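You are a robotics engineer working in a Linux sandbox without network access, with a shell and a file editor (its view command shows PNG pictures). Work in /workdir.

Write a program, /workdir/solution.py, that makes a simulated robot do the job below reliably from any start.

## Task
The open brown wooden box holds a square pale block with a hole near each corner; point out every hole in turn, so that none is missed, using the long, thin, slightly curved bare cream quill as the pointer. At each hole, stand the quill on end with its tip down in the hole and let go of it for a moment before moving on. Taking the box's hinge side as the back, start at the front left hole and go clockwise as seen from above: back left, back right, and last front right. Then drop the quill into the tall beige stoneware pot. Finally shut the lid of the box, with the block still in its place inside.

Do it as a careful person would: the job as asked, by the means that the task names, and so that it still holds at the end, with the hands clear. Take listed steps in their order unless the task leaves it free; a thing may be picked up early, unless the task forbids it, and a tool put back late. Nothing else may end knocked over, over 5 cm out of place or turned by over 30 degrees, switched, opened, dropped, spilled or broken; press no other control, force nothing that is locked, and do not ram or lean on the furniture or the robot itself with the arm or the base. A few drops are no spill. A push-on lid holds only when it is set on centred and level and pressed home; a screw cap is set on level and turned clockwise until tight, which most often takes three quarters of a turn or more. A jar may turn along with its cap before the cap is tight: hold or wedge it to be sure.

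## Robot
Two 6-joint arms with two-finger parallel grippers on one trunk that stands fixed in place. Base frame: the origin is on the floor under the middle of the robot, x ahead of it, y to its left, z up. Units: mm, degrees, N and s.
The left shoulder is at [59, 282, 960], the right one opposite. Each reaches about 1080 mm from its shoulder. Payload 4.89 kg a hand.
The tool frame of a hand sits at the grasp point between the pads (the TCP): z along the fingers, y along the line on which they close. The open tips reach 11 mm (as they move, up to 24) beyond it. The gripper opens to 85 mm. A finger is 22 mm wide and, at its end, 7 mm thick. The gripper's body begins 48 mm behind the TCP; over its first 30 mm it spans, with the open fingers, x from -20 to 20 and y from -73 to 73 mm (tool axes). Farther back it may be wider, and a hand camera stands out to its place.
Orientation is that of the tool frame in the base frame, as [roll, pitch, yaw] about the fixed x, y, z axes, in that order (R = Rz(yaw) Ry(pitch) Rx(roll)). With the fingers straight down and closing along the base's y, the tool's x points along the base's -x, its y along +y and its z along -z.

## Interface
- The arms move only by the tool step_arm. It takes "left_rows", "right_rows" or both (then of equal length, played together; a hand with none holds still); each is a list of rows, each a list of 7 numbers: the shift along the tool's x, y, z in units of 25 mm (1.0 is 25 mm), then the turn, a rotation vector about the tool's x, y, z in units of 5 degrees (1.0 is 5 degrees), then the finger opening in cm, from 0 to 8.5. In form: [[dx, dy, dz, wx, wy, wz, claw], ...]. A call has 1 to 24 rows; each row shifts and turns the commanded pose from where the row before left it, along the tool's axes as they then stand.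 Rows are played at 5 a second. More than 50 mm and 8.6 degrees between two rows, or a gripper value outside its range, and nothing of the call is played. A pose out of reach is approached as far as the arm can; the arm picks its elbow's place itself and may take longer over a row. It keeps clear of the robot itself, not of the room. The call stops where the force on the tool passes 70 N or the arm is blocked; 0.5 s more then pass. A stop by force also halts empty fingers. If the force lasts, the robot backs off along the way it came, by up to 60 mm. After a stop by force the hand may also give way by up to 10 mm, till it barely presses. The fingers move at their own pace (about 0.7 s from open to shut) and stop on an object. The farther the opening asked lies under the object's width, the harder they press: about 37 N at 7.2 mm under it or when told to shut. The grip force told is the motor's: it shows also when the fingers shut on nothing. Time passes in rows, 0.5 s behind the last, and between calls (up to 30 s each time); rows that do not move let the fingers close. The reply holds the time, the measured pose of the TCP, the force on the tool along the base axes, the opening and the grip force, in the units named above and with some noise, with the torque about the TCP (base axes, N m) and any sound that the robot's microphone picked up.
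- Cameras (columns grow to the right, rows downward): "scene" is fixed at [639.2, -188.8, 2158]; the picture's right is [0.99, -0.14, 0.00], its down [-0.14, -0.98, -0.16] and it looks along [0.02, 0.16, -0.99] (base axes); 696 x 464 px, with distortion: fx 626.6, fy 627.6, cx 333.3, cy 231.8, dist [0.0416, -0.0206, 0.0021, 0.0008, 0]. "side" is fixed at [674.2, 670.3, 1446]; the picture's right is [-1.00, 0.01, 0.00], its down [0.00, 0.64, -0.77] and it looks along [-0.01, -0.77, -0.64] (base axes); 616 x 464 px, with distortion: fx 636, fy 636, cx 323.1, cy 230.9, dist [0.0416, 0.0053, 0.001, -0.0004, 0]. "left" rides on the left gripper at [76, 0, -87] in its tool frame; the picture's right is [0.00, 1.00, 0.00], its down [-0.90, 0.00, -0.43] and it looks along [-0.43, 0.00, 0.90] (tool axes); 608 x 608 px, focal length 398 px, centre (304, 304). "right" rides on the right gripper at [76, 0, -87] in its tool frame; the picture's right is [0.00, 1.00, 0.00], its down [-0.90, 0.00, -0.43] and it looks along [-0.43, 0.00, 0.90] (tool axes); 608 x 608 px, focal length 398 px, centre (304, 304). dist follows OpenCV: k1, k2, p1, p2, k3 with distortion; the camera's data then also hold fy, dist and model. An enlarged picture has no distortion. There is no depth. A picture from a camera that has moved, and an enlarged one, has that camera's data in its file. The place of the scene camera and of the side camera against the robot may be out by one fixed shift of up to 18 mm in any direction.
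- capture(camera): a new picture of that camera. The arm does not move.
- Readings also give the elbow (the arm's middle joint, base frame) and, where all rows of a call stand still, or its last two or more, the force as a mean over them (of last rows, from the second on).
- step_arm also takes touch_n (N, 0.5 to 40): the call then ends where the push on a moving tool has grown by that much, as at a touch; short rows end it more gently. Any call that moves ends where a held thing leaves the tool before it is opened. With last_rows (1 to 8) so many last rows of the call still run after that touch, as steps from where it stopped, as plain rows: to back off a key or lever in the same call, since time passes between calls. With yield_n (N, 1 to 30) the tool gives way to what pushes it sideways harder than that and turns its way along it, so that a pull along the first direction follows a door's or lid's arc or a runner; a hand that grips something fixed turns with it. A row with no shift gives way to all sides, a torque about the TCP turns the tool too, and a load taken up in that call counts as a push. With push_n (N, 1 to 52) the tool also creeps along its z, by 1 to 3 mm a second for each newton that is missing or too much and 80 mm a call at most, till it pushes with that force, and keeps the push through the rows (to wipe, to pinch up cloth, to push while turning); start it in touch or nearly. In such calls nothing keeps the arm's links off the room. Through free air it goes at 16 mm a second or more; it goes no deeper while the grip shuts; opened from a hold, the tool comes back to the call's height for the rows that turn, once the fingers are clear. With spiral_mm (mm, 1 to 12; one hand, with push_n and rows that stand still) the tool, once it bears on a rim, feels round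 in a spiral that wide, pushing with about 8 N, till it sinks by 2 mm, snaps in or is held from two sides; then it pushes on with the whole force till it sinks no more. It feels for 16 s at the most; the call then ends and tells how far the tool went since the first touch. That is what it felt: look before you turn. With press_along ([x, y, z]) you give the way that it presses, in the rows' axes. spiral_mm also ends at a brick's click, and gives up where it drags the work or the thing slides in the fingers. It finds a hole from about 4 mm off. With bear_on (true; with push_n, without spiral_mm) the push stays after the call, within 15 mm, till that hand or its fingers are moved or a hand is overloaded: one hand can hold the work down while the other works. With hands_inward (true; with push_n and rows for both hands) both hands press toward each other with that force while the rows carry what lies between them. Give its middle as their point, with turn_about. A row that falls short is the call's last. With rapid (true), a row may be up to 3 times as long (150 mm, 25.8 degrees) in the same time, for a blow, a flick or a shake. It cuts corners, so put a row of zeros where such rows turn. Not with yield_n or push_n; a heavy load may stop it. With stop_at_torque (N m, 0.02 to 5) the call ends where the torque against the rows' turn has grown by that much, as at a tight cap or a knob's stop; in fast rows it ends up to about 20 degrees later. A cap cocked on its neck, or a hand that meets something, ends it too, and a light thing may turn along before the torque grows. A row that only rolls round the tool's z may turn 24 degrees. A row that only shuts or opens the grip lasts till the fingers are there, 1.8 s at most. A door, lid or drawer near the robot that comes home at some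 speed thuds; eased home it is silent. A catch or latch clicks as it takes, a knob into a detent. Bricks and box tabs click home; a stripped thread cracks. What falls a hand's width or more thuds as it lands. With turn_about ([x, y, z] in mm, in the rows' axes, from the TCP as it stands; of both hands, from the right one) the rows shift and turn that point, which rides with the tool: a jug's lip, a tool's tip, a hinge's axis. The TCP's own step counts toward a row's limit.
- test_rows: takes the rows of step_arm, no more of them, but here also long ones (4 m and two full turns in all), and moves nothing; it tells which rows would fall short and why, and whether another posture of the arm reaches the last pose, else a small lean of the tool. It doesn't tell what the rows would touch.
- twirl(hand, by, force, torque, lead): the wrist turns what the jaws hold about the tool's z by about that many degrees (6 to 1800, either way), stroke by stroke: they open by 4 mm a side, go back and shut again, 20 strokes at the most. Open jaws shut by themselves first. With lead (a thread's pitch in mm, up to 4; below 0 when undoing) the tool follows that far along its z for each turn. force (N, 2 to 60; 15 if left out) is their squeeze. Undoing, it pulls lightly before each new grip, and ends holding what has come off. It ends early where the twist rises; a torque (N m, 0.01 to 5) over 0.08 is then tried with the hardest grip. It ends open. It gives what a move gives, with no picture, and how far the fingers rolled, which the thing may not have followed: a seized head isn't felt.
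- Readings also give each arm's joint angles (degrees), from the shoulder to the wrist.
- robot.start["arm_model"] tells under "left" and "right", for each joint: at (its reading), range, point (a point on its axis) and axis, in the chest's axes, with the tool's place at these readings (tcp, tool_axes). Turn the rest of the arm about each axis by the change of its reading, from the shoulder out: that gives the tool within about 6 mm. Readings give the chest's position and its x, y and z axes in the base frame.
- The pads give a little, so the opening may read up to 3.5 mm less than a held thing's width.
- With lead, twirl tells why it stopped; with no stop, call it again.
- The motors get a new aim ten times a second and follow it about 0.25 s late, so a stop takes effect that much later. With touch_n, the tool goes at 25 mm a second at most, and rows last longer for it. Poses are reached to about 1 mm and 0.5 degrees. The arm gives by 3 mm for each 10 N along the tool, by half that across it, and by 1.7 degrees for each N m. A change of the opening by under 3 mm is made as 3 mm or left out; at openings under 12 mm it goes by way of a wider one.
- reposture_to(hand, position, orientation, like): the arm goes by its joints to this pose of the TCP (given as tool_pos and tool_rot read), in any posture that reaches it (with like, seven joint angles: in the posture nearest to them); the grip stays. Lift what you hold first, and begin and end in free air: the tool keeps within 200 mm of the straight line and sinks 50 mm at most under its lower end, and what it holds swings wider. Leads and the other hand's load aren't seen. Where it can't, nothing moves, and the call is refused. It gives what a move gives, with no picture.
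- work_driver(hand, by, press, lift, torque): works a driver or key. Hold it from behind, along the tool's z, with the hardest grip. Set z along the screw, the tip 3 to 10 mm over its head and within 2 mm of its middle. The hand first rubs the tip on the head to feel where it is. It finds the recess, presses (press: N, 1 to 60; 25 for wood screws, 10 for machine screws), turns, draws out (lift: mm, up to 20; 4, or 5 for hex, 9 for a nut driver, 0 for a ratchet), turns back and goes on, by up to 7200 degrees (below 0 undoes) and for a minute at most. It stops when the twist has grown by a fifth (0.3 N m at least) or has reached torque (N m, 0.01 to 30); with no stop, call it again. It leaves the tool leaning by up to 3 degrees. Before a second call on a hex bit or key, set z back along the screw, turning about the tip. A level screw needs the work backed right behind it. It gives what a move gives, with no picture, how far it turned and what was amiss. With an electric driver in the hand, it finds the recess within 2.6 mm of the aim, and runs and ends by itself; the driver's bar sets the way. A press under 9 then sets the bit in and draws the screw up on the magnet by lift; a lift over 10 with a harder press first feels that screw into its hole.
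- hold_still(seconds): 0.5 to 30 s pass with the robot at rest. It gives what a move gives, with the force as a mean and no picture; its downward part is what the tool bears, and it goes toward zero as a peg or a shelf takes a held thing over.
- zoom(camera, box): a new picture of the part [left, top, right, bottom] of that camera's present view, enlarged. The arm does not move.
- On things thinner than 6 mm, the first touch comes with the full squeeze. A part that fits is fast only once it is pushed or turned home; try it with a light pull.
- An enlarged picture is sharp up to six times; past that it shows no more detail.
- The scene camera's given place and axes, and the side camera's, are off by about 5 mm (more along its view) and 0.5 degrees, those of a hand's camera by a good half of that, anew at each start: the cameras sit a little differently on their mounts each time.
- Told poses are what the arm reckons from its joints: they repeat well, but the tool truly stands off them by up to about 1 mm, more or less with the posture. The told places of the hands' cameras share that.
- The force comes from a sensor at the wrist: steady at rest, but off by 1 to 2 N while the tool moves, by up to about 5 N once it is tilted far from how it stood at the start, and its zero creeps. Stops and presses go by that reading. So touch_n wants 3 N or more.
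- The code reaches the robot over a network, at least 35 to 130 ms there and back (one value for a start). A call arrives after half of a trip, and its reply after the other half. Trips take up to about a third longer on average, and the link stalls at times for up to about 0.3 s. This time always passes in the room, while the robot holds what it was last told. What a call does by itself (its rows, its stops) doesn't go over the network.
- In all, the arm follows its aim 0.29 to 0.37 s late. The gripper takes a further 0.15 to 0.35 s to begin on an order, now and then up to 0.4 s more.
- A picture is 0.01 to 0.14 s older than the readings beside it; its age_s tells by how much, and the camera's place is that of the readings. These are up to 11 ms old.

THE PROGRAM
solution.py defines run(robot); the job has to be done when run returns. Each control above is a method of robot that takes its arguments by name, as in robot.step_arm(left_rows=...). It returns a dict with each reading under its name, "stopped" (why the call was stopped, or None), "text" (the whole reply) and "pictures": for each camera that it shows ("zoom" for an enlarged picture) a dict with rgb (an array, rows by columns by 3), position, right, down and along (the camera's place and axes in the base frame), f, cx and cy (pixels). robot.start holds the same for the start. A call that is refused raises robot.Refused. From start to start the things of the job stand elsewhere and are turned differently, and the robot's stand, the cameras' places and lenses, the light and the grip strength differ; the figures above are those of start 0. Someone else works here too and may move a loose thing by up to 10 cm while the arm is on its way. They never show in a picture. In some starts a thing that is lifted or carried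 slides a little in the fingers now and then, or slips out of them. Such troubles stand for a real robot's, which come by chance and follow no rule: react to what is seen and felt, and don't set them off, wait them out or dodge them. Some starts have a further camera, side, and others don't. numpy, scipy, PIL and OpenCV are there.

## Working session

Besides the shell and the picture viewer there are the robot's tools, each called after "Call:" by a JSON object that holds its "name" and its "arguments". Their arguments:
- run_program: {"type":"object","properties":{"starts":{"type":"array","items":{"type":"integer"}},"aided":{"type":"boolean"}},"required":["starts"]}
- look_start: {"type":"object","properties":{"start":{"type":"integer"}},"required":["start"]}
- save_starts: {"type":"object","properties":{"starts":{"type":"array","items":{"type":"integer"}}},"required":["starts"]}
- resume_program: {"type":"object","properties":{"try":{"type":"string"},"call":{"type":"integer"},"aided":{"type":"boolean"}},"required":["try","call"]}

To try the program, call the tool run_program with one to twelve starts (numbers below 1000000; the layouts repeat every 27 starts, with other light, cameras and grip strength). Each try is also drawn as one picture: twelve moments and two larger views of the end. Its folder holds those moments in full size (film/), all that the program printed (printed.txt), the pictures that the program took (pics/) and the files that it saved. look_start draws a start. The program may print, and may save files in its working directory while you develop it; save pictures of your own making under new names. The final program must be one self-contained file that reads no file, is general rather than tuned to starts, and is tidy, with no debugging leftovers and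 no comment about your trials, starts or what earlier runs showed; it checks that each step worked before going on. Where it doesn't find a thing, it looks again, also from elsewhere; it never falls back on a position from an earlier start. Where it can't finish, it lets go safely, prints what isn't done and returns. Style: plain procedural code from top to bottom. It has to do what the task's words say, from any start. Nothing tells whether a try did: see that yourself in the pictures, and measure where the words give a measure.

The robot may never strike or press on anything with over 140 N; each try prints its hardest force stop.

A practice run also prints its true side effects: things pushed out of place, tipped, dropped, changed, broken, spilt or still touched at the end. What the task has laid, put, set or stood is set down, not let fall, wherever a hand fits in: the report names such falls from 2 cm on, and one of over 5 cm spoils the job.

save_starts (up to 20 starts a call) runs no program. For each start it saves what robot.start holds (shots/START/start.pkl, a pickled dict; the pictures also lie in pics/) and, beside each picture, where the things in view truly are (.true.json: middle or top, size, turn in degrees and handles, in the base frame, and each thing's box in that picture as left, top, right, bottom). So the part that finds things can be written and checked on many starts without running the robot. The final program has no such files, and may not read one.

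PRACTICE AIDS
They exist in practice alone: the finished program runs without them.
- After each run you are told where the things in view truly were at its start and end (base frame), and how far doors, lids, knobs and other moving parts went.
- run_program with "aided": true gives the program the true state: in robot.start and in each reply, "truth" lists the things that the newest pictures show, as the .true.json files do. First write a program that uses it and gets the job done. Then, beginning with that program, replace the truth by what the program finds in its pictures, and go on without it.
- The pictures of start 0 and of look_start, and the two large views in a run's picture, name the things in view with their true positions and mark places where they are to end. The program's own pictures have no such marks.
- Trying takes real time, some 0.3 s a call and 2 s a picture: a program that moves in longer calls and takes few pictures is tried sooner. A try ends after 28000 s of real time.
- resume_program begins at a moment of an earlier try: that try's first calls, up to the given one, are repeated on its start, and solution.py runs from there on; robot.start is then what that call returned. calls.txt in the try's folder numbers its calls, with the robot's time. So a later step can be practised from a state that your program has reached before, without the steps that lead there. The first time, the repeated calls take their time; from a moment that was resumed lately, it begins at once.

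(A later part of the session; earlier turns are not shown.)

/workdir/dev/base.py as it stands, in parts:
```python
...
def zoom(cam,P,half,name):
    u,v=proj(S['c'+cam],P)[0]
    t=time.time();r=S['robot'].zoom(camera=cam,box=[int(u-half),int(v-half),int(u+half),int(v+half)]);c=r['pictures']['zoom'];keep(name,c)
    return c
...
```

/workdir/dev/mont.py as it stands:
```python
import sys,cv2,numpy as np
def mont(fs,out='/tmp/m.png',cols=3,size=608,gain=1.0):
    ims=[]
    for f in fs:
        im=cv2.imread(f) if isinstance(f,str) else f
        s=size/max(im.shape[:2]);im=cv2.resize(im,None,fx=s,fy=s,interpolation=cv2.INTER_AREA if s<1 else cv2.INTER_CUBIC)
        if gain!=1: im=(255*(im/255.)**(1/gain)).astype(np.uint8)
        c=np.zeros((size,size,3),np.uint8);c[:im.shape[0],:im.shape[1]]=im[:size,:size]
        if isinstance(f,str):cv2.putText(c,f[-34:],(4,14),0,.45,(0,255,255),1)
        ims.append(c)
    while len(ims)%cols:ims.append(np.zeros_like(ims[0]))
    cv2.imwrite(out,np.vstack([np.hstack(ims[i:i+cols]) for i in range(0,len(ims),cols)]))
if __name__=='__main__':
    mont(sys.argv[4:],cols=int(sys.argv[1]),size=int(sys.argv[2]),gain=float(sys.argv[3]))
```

View /tmp/m.png

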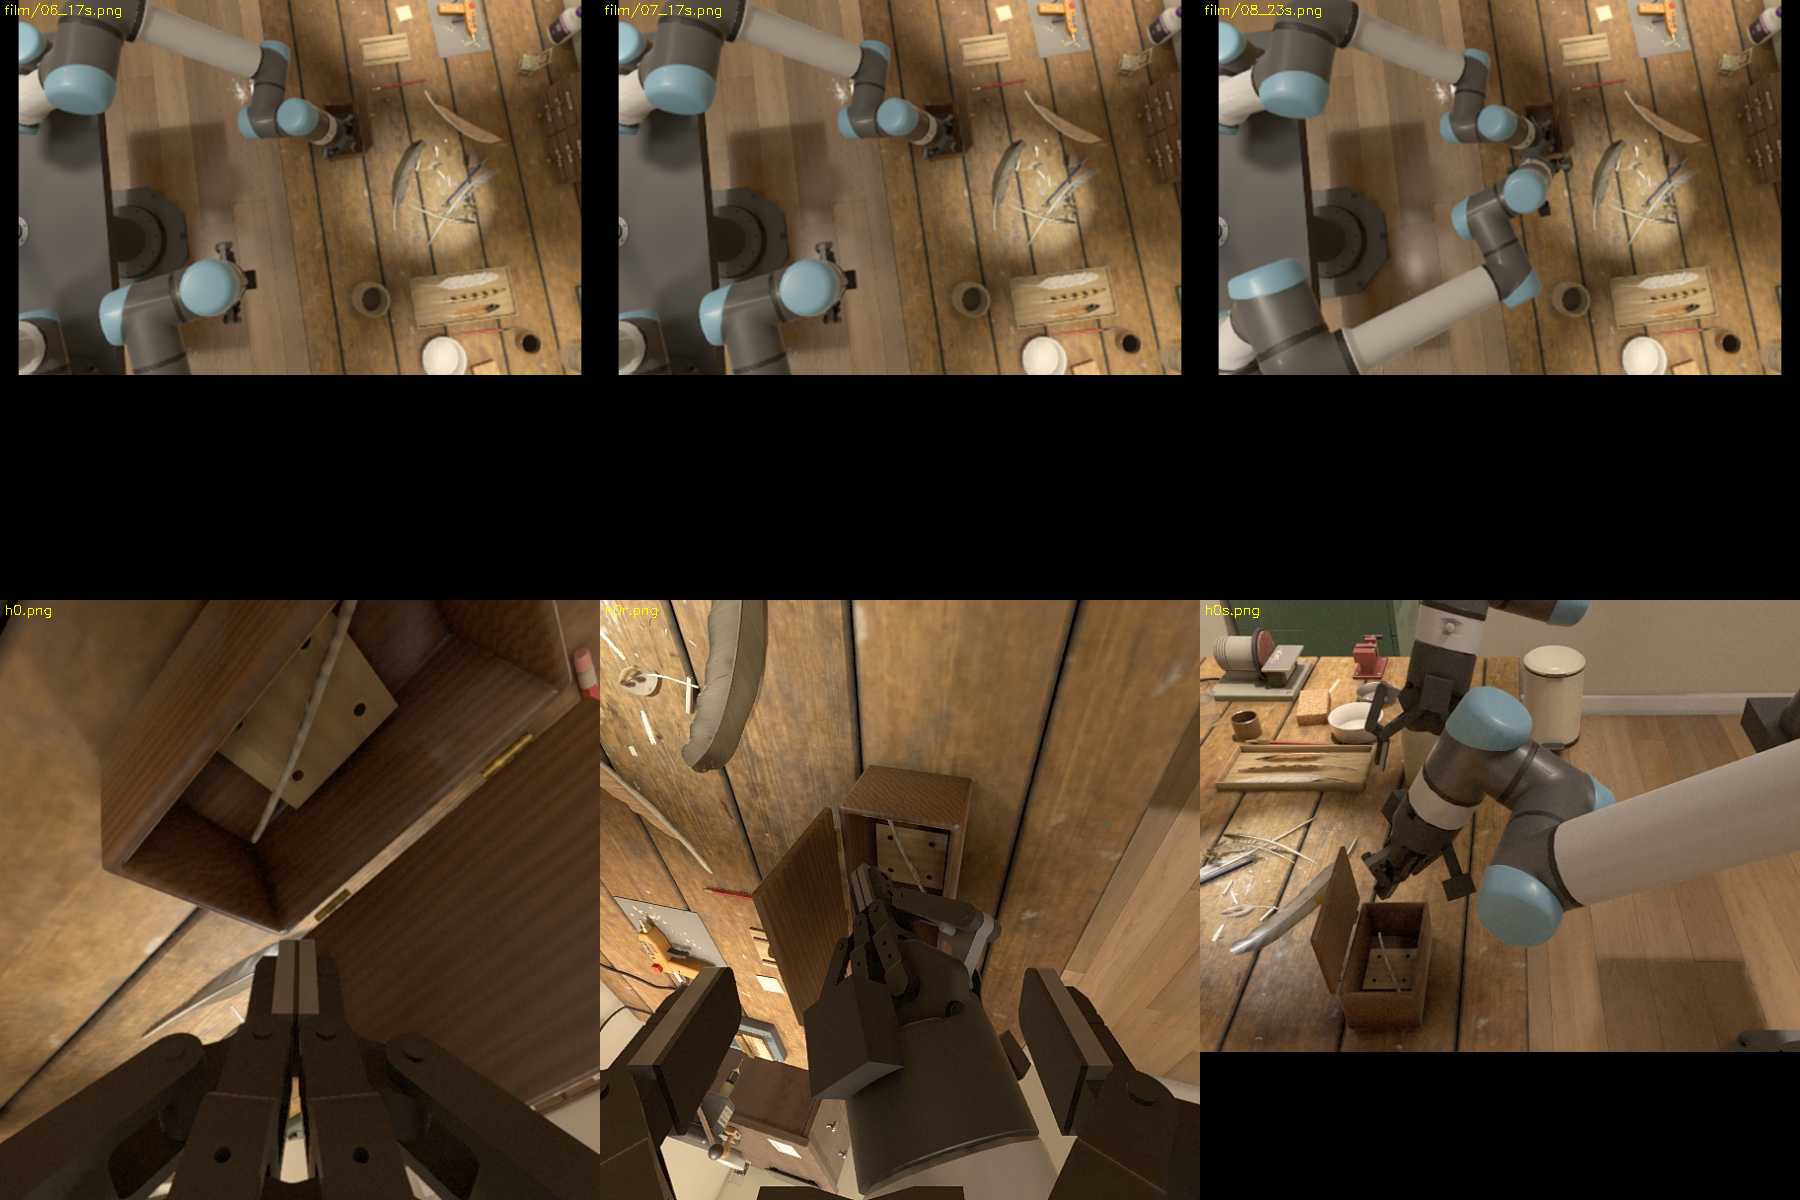

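```bash
cd /workdir; cat > dev/p1_motion.py <<'E'
"""Point out the block's four holes with the quill, drop the quill into the pot and shut the box.

One hand works while the other one watches with its camera. Lengths are in mm, angles in degrees.
"""
import itertools
from types import SimpleNamespace

import cv2
import numpy as np
from scipy import ndimage, optimize
from scipy.spatial.transform import Rotation

UP = np.array([0.0, 0.0, 1.0])
HANDS = ("left", "right")
OTHER = {"left": "right", "right": "left"}

# The things. Their own frames have x towards the hinge, y to the left and z up from the table.
BENCH_HEIGHT = 760.0
BOX_HALF, BOX_HEIGHT, BOX_WALL = np.array([45.0, 75.0]), 70.0, 6.0
HINGE, LID_LENGTH, LID_THICKNESS = np.array([47.0, 0.0, 71.0]), 93.0, 6.0
BLOCK_HALF, BLOCK_TOP = 32.0, 23.0
HOLE_RADIUS, HOLE_DEPTH = 2.88, 12.0
HOLE_NAMES = ("front left", "back left", "back right", "front right")
HOLES = 19.0 * np.array([[-1, 1, 0], [1, 1, 0], [1, -1, 0], [-1, -1, 0]])
POT_RADIUS, POT_MOUTH, POT_HEIGHT = 42.0, 33.0, 125.0

# The quill's middle line: x runs from its tip to its cut end, y along its bow.
QUILL_LENGTH = 120.0
QUILL_X = [0, 1.5, 3, 10, 30, 51, 64, 80, 94, 108, 115, 120]
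QUILL_BOW = [0, 0.1, 0.15, 0.5, 1.5, 2.6, 3.0, 2.8, 2.2, 1.4, 0.8, 0]
QUILL_RADIUS = [1.1, 1.6, 1.9, 2.0, 2.1, 2.05, 2.0, 1.85, 1.7, 1.55, 1.45, 1.15]

# The hand, in its tool frame.
FINGER_END, FINGER_HALF = 24.0, 11.0
LENS = np.array([76.0, 0.0, -87.0])
LENS_AXES = np.array([[0, -0.9021, -0.4315], [1, 0, 0], [0, -0.4315, 0.9021]])

S = SimpleNamespace()


class Trouble(Exception):
    """A step didn't work."""


# ---------------------------------------------------------------- geometry

def norm(v):
    return np.linalg.norm(v, axis=-1)


def unit(v):
    v = np.asarray(v, float)
    return v / norm(v)[..., None]


def turn(vector):
    return Rotation.from_rotvec(np.asarray(vector, float), degrees=True).as_matrix()


def turn_between(a, b):
    """Rotation vector from orientation a to orientation b, in a's axes."""
    return Rotation.from_matrix(a.T @ b).as_rotvec(degrees=True)


def axes(z, x):
    z = unit(z)
    x = unit(x - z * np.dot(x, z))
    return np.column_stack([x, np.cross(z, x), z])


def place(frame, points):
    return frame[0] + np.asarray(points, float) @ frame[1].T


def local(frame, points):
    return (np.asarray(points, float) - frame[0]) @ frame[1]


def compose(outer, inner):
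    return place(outer, inner[0]), outer[1] @ inner[1]


def inverse(frame):
    return -frame[0] @ frame[1], frame[1].T


def shifted(frame, shift):
    return frame[0] + shift, frame[1]


def quill_line(x):
    x = np.asarray(x, float)
    return np.stack([x, np.interp(x, QUILL_X, QUILL_BOW), 0 * x], -1)


def lid_frame(angle):
    """Origin on the hinge; the lid runs along -x and its outer face looks along z."""
    return compose(S.box, (HINGE, turn([0, angle, 0])))


# ---------------------------------------------------------------- kinematics

def read_arm(start, hand):
    model = start["arm_model"][hand]
    point, axis, tcp = (np.array(model[key], float) for key in ("point", "axis", "tcp"))
    wrist = point[5] + axis[5] * np.dot(tcp - point[5], axis[5])
    links = [norm(v - axis[1] * np.dot(v, axis[1]))
             for v in (point[3] - point[1], point[4] - point[3], wrist - point[4])]
    return SimpleNamespace(sign=np.sign(axis[0][2]), base=point[0] + start["chest position"],
                           offset=np.dot(wrist - point[0], axis[1]), links=links, tool=norm(tcp - wrist),
                           limits=np.array(model["range"], float)[[0, 1, 3, 4, 5, 6]])


def skeleton(hand, joints):
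    """The tool's pose, and the arm's side direction, elbow, forearm end and wrist."""
    arm, q = S.arms[hand], np.radians(joints)
    ahead = np.array([np.cos(q[0]), arm.sign * np.sin(q[0]), 0])
    side = np.array([-ahead[1], ahead[0], 0])
    pitches = np.array([q[1], q[1] + q[2], q[1] + q[2] - q[3] + np.pi / 2, q[1] + q[2] - q[3]])
    upper, fore, link, back = np.outer(np.sin(pitches), ahead) + np.outer(np.cos(pitches), UP)
    elbow = arm.base + arm.links[0] * upper
    end = elbow + arm.links[1] * fore
    wrist = end + arm.links[2] * link + arm.offset * side
    z = arm.sign * np.cos(q[4]) * side - np.sin(q[4]) * back
    across = -arm.sign * np.cos(q[4]) * back - np.sin(q[4]) * side
    cos, sin = np.cos(q[5]), arm.sign * np.sin(q[5])
    orientation = np.column_stack([-link * cos - across * sin, link * sin - across * cos, z])
    return (wrist + arm.tool * z, orientation), side, elbow, end, wrist


def solve_arm(hand, pose):
    """Joint angles for a pose of the tool, or None where it lies beyond easy reach."""
    arm, (position, orientation) = S.arms[hand], pose
    z = orientation[:, 2]
    wrist = position - arm.tool * z - arm.base
    if norm(wrist[:2]) < 250:
        return None
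    heading = np.arctan2(wrist[1], wrist[0]) - np.arcsin(arm.offset / norm(wrist[:2]))
    ahead = np.array([np.cos(heading), np.sin(heading), 0])
    side = np.array([-ahead[1], ahead[0], 0])
    pitch = np.arctan2(-z @ ahead, -z[2])
    link = np.cos(pitch) * ahead - np.sin(pitch) * UP
    end = wrist - arm.links[2] * link
    a, b = arm.links[:2]
    cos = ((end @ ahead) ** 2 + end[2] ** 2 - a * a - b * b) / (2 * a * b)
    if abs(cos) > 1:
        return None
    elbow = np.arccos(cos)
    shoulder = np.arctan2(end @ ahead, end[2]) - np.arctan2(b * np.sin(elbow), a + b * cos)
    roll = np.arctan2(link @ orientation[:, 1], -link @ orientation[:, 0])
    joints = np.degrees([arm.sign * heading, shoulder, elbow, shoulder + elbow - pitch,
                         np.arccos(np.clip(arm.sign * z @ side, -1, 1)), arm.sign * roll])
    inside = np.all(joints > arm.limits[:, 0] + 4) and np.all(joints < arm.limits[:, 1] - 4)
    return joints if inside and joints[2] > 10 and 15 < joints[4] < 165 else None


def pose_of(hand):
    angles = S.reading[hand + "_tool_rot"]
    return np.array(S.reading[hand + "_tool_pos"], float), Rotation.from_euler("xyz", angles, degrees=True).as_matrix()


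def joints_of(hand):
    return np.array(S.reading[hand + "_joint angles"], float)[[0, 1, 3, 4, 5, 6]]


# ---------------------------------------------------------------- clearance

def hand_balls(opening):
    """Balls (x, y, z, radius) in the tool frame that cover the fingers, the camera and the wrist."""
    end = FINGER_END - 13 * (opening / 85) ** 3
    pad, knuckle = opening / 2 + 4, 52 + 0.13 * opening
    finger = [[x, pad, end - z, 6] for x in (-6, 6) for z in (5, 15, 25)]
    finger += [[0, pad + 8, end - 38, 15], [0, (pad + 8 + knuckle) / 2, end - 58, 17], [0, knuckle, end - 82, 16],
               [0, 22, -70, 26]]
    finger = np.array(finger, float)
    body = [[0, 0, -z, 42] for z in (105, 135, 165, 195)] + [[0, 0, -242, 52], [0, 0, -270, 46]]
    return np.vstack([finger, finger * [1, -1, 1, 1], body, [[-46, 0, -95, 34], [55, 0, -112, 20], [82, 0, -99, 30]]])


def arm_balls(hand, joints, opening):
    pose, side, elbow, end, wrist = skeleton(hand, joints)
    arm = S.arms[hand]
    balls = hand_balls(opening)
    balls[:, :3] = place(pose, balls[:, :3])
    inward = side * arm.offset
    for a, b, count, radius in ((wrist, end + inward, 3, 48), (end + 1.1 * inward, end - 0.1 * inward, 4, 54),
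                                (end, elbow, 8, 52), (elbow + inward, arm.base + inward, 6, 70)):
        balls = np.vstack([balls, np.column_stack([np.linspace(a, b, count), np.full(count, radius)])])
    return balls, pose


def quill_balls(quill):
    return np.column_stack([place(quill, quill_line(np.linspace(0, QUILL_LENGTH, 13))), np.full(13, 3.0)])


def slab_distance(frame, low, high, points):
    inside = local(frame, points)
    gap = np.maximum(np.array(low) - inside, inside - np.array(high))
    return norm(np.maximum(gap, 0)) + np.minimum(gap.max(1), 0)


def room_distance(points):
    """Distance of points from the box, its lid, the block and the pot."""
    distance = np.full(len(points), 500.0)
    if S.box is not None:
        inside = local(S.box, points)
        wall = np.abs((np.abs(inside[:, :2]) - BOX_HALF + BOX_WALL / 2).max(1)) - BOX_WALL / 2
        gap = np.column_stack([wall, inside[:, 2] - BOX_HEIGHT])
        distance = norm(np.maximum(gap, 0)) + np.minimum(gap.max(1), 0)
        lid, half = lid_frame(S.lid), BOX_HALF[1]
        distance = np.minimum(distance, slab_distance(lid, [-LID_LENGTH, -half, 0], [0, half, LID_THICKNESS], points))
        distance = np.minimum(distance, slab_distance(lid, [-90, -8, 0], [-74, 8, 22], points))
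    if S.pot is not None:
        gap = np.column_stack([norm(points[:, :2] - S.pot[:2]) - POT_RADIUS, points[:, 2] - S.pot[2]])
        distance = np.minimum(distance, norm(np.maximum(gap, 0)) + np.minimum(gap.max(1), 0))
    return distance


def ball_gap(a, b):
    return (norm(a[:, None, :3] - b[None, :, :3]) - a[:, None, 3] - b[None, :, 3]).min()


def other_balls(hand):
    return arm_balls(OTHER[hand], joints_of(OTHER[hand]), S.opening[OTHER[hand]])[0]


def clearances(hand, joints, opening, others):
    """Free room towards the table, the things on it, the other arm and a standing quill."""
    balls, pose = arm_balls(hand, joints, opening)
    standing = 500.0 if S.standing is None else ball_gap(balls, quill_balls(S.standing))
    if S.holder == hand:
        balls = np.vstack([balls, quill_balls(compose(pose, S.grasp))])
    return np.array([(balls[:, 2] - balls[:, 3]).min() - S.table, (room_distance(balls[:, :3]) - balls[:, 3]).min(),
                     ball_gap(balls, others) if others is not None else 500.0, standing])


def is_free(hand, pose, opening, least=(15, 8, 15, -99), others=None):
    joints = solve_arm(hand, pose)
    return joints is not None and bool(np.all(clearances(hand, joints, opening, others) >= least))


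# ---------------------------------------------------------------- moving

def play(hand, poses, rest=1, **options):
    """Send the hand through the poses. Tells why it stopped short, else None."""
    rows, last = [], pose_of(hand)
    claw = S.opening[hand] / 10
    for pose in poses:
        shift, spin = local(last, pose[0]) / 25, turn_between(last[1], pose[1]) / 5
        rows.append([*shift.tolist(), *spin.tolist(), claw])
        last = pose
    rows += [[0.0] * 6 + [claw]] * rest
    for first in range(0, len(rows), 24):
        S.reading = S.robot.step_arm(**{hand + "_rows": rows[first:first + 24]}, **options)
        if S.reading["stopped"]:
            return S.reading["stopped"]
        if "out of reach" in S.reading["text"]:
            return "out of reach"
    return None


def line(a, b, step=30.0):
    spin = turn_between(a[1], b[1])
    count = int(max(norm(b[0] - a[0]) / step, norm(spin) / min(6, step / 2))) + 1
    return [(a[0] + (b[0] - a[0]) * t, a[1] @ turn(spin * t)) for t in np.arange(1, count + 1) / count]


def glide(hand, pose, step=30.0, **options):
    return play(hand, line(pose_of(hand), pose, step), **options)


def set_fingers(hand, opening):
    S.opening[hand] = float(opening)
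    return play(hand, [], rest=4)


def swing(hand, a, b):
    """Poses from a to b: the point goes straight where it can, the turn follows the joints."""
    qa, qb = solve_arm(hand, a), solve_arm(hand, b)
    qa = joints_of(hand) if qa is None else qa
    if qb is None:
        return None
    count = int(max(norm(b[0] - a[0]) / 28, np.abs(qb - qa).max() / 6)) + 1
    while True:
        times = np.arange(count + 1) / count
        joints = [qa + (qb - qa) * t for t in times]
        poses = [skeleton(hand, q)[0] for q in joints]
        direct = [(a[0] + (b[0] - a[0]) * t, pose[1]) for t, pose in zip(times, poses)]
        solved = [solve_arm(hand, pose) for pose in direct[1:]]
        if all(q is not None for q in solved) and np.abs(np.diff([qa] + solved, axis=0)).max() < 12:
            poses, joints = direct, [qa] + solved
        if all(norm(u[0] - v[0]) < 36 and norm(turn_between(u[1], v[1])) < 7 for u, v in zip(poses, poses[1:])):
            return list(zip(poses[1:], joints[1:]))
        count += 1 + count // 5


def raised(hand, pose, height):
    """The pose lifted, and drawn towards the shoulder as far as the reach asks."""
    home = unit((S.arms[hand].base - pose[0]) * [1, 1, 0])
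    for back in range(0, 200, 20):
        candidate = shifted(pose, height * UP + back * home)
        if solve_arm(hand, candidate) is not None:
            return candidate
    return pose


def route(hand, goal):
    """A free way to the goal, with more room to spare the farther it is from both ends."""
    start, joints = pose_of(hand), solve_arm(hand, goal)
    if joints is None:
        return None
    others, opening = other_balls(hand), S.opening[hand]
    ends = [(pose[0], clearances(hand, q, opening, others)) for pose, q in ((start, joints_of(hand)), (goal, joints))]
    heights = ((0, 0), (0, 50), (50, 0), (50, 50), (0, 120), (120, 0), (120, 120), (190, 190))
    for by_home, (first, last) in itertools.product((False, True), heights):
        stops = [start, raised(hand, start, first)][:1 + bool(first)] + [S.home[hand]] * by_home
        stops += [raised(hand, goal, last)] * bool(last) + [goal]
        legs = [swing(hand, a, b) for a, b in zip(stops, stops[1:])]
        if any(leg is None for leg in legs):
            continue
        path = [step for leg in legs for step in leg]
        for pose, q in path:
            need = np.array([55.0, 25.0, 25.0, 25.0])
            for position, room in ends:
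                need = np.minimum(need, room - 2 + 0.2 * max(norm(pose[0] - position) - 15, 0))
            if np.any(clearances(hand, q, opening, others) < need):
                break
        else:
            return [pose for pose, _ in path]
    return None


def travel(hand, goal):
    """Go to the goal by a free way; the other hand makes room if it has to."""
    joints = solve_arm(hand, goal)
    if joints is None:
        raise Trouble("a pose is out of reach")
    crowded = clearances(hand, joints, S.opening[hand], other_balls(hand))[2] < 12
    path = None if crowded else route(hand, goal)
    other = OTHER[hand]
    if path is None and norm(pose_of(other)[0] - S.home[other][0]) > 20:
        away = route(other, S.home[other])
        if away is not None:
            play(other, away)
            path = route(hand, goal)
    if path is None:
        raise Trouble("no free way for the %s hand" % hand)
    stopped = play(hand, path)
    if stopped:
        raise Trouble(stopped)
E
cat > dev/p2_cam.py <<'E'


# ---------------------------------------------------------------- cameras

def view_of(picture, camera):
    frame = np.array(picture["position"], float), np.column_stack([picture[key] for key in ("right", "down", "along")])
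    dist = picture.get("dist")
    return SimpleNamespace(rgb=np.asarray(picture["rgb"]), camera=camera, told=(frame[0], axes(frame[1][:, 2], frame[1][:, 0])),
                           focal=np.array([picture["f"], picture.get("fy") or picture["f"]]), nudge=np.zeros(3),
                           centre=np.array([picture["cx"], picture["cy"]]), dist=None if dist is None else np.array(dist))


def lens_frame(view, mount=None):
    """The camera's pose with the error of its mount taken out."""
    mount = S.mount[view.camera] if mount is None else mount
    return shifted(compose(view.told, (mount[:3], turn(mount[3:]))), view.nudge)


def project(view, points, frame=None):
    seen = local(frame or lens_frame(view), points)
    flat = seen[..., :2] / np.maximum(seen[..., 2:], 1)
    if view.dist is not None:
        k1, k2, p1, p2, k3 = view.dist
        x, y = np.clip(flat[..., 0], -1.2, 1.2), np.clip(flat[..., 1], -1.2, 1.2)
        r = x * x + y * y
        gain = 1 + r * (k1 + r * (k2 + r * k3))
        flat = np.stack([x * gain + 2 * p1 * x * y + p2 * (r + 2 * x * x),
                         y * gain + 2 * p2 * x * y + p1 * (r + 2 * y * y)], -1)
    return flat * view.focal + view.centre - 0.5


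def sample(image, pixels):
    pixels = pixels.astype(np.float32)
    return cv2.remap(image, pixels[..., 0], pixels[..., 1], cv2.INTER_LINEAR, borderValue=(np.nan,) * 4)


def look(camera):
    S.views[camera] = view_of(S.robot.capture(camera=camera)["pictures"][camera], camera)
    return S.views[camera]


def look_closely(camera, points, margin):
    """An enlarged picture of the points, with a margin in mm around them."""
    whole = S.views[camera]
    if camera in HANDS:
        whole = SimpleNamespace(**{**vars(whole), "told": compose(pose_of(camera), (LENS, LENS_AXES)), "nudge": np.zeros(3)})
    points = np.atleast_2d(points)
    pixels = project(whole, points)
    border = margin * whole.focal[0] / norm(points - whole.told[0]).min()
    size = np.array(whole.rgb.shape[1::-1], float)
    share = np.clip(((np.ptp(pixels, axis=0) + 2 * border) / size).max(), 1 / 6, 1)
    if share > 0.9:
        return look(camera)
    corner = np.clip((pixels.min(0) + pixels.max(0) - share * size) / 2, 0, size * (1 - share))
    box = [int(v) for v in (*corner, *(corner + share * size))]
    return view_of(S.robot.zoom(camera=camera, box=box)["pictures"]["zoom"], camera)


def camera_pose(eye, target, away):
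    """The tool's pose that puts its camera at the eye, aimed at the target, on the given side of the fingers."""
    aimed = axes(target - eye, -np.asarray(away, float))
    return compose((eye, aimed[:, [1, 0, 2]] * [-1, 1, 1]), inverse((LENS, LENS_AXES)))


def begin(robot):
    vars(S).clear()
    start = robot.start
    S.robot, S.reading = robot, start
    S.arms = {hand: read_arm(start, hand) for hand in HANDS}
    S.opening = {hand: 85.0 for hand in HANDS}
    S.home = {hand: (S.arms[hand].base + [440, -0.7 * 0 + 60 * S.arms[hand].sign, 140], turn([0, 180, 0])) for hand in HANDS}
    S.views = {camera: view_of(picture, camera) for camera, picture in start["pictures"].items()}
    S.mount = {camera: np.zeros(6) for camera in S.views}
    S.table, S.lid = BENCH_HEIGHT, 92.0
    S.box = S.block = S.pot = S.standing = S.holder = S.grasp = None
    S.sightings = []
E
cat > dev/dbg.py <<'E'


# ---- development helpers
import pickle
np.set_printoptions(precision=2,suppress=True,linewidth=200)
def keep(name,v):
    cv2.imwrite(name+'.png',v.rgb[:,:,::-1]);pickle.dump(dict(view=vars(v),reading={k:x for k,x in S.reading.items() if k not in('pictures','arm_model','text')},mount=S.mount,opening=S.opening),open(name+'.pkl','wb'));return v
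def truth(r,name):
    for x in r.get('truth',[]):
        if x['name']==name:return x
def qtruth(cams=('left','right','side','scene')):
    for c in cams:
        t=truth(S.robot.capture(camera=c),'curved long quill')
        if t:return t
def qframe(t):
    R=turn([0,0,t['yaw']]);R=R@turn([0,0,180])@turn([0,0,0]);x=-R[:,0];R=turn([0,0,t['yaw']])@turn([180,0,0])
    return np.array(t['centre'])-R@[60,1.5,0],R
def aided_world(r):
    h=np.array(truth(r,'first jig hole')['top'])+[19,-19,0]
    S.box=(np.array([h[0],h[1],760.]),np.eye(3));S.block=(np.array([h[0],h[1],783.]),np.eye(3))
    S.pot=np.array([*truth(r,'stoneware feather pot')['centre'][:2],885.])
def say(h,*a):
    r=S.reading;print(*a,'|',h,np.array(r[h+'_tool_pos']),'F',r[h+'_force'],'w',r[h+'_gripper_width'],r[h+'_grasp_force'],'t',r['t'])
def tool(az,th,roll=0): return turn([0,0,az])@turn([0,180-th,0])@turn([0,0,roll])
E
cat > dev/off.py <<'E'
import glob,os,json
_src=''.join(open(f).read() for f in sorted(glob.glob('/workdir/dev/p[0-9]_*.py')))+open('/workdir/dev/dbg.py').read()
open('/tmp/_all.py','w').write(_src)
exec(compile(_src,'/tmp/_all.py','exec'))
def load_start(s):
    d=pickle.load(open(f'/workdir/shots/{s}/start.pkl','rb'))
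    T={}
    for f in glob.glob(f'/workdir/shots/{s}/pics/*.true.json'):
        for t in json.load(open(f))['things']: T[t['name']]=t
    d['truth']=list(T.values());begin(SimpleNamespace(start=d));return d
def load(f):
    d=pickle.load(open(f+'.pkl','rb'))
    if 'view' not in d: return view_of(d,'left')
    S.reading=d['reading'];S.opening=d['opening'];return SimpleNamespace(**d['view'])
from mont import mont
E
cat > /tmp/t.py <<'E'
import sys;sys.path.insert(0,'/workdir/dev')
from off import *
d=load_start(0);ims=[]
for h in HANDS:
    p=skeleton(h,joints_of(h))[0];print(p[0]-pose_of(h)[0],turn_between(p[1],pose_of(h)[1]),solve_arm(h,pose_of(h))-joints_of(h),solve_arm(h,S.home[h]))
    q=np.array([10,40,80,150,60,-50.]);print(solve_arm(h,skeleton(h,q)[0]))
v=view_of(pickle.load(open('/workdir/runs/005_start0/rc2.pkl','rb')),'right');q=[21.9,41.9,64,126.8,83,-68.8]
c=compose(skeleton('right',q)[0],(LENS,LENS_AXES));print(c[0]-v.told[0],turn_between(c[1],v.told[1]))
print(camera_pose(v.told[0],v.told[0]+v.told[1][:,2],-v.told[1][:,1])[0],skeleton('right',q)[0][0])
for f,q,w in (('005_start0/g0z',[13.6,15.9,93,109.3,89.9,13.8],85),('005_start0/g1z',[13.7,16.1,92.7,108.7,89.9,103.4],85),('005_start0/g2z',[13.7,16.1,92.7,108.7,89.9,103.4],30),('005_start0/g3z',[13.7,16.1,92.7,108.7,89.9,103.4],0),('006_start0/h0s',[5.5,49.6,104.2,233.4,80.4,-1.8],0),('006_start0/h0r',[5.5,49.6,104.2,233.4,80.4,-1.8],0)):
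    v=view_of(pickle.load(open(f'/workdir/runs/{f}.pkl','rb')),'side');im=v.rgb[:,:,::-1].copy()
    B=arm_balls('left',q,w)[0]
    for b in B:
        u=project(v,b[:3]);cv2.circle(im,tuple(u.astype(int)),int(b[3]*v.focal[0]/max(30,local(v.told,b[:3])[2])),(0,255,0),1)
    ims.append(im)
mont(ims,cols=3,size=616,gain=1.5)
E
python3 /tmp/t.py
```

```text
[0.05 0.04 0.63] [-0.   0.1 -0. ] [ 0.    0.05  0.03 -0.03  0.    0.  ] [ -9.8   -9.05 104.57  95.52  90.    -9.8 ]
[ 10.  40.  80. 150.  60. -50.]
[ 0.09  0.42 -0.02] [ 0.    0.02 -0.  ] [-0.05 -0.03  0.02 -0.02 -0.   -0.05] [ -9.8   -9.05 104.57  95.51  90.    -9.8 ]
[ 10.  40.  80. 150.  60. -50.]
[-0.75  1.05 -0.94] [ 0.13 -0.06 -0.04]
[779.3   43.76 980.93] [778.41  44.95 980.16]
```

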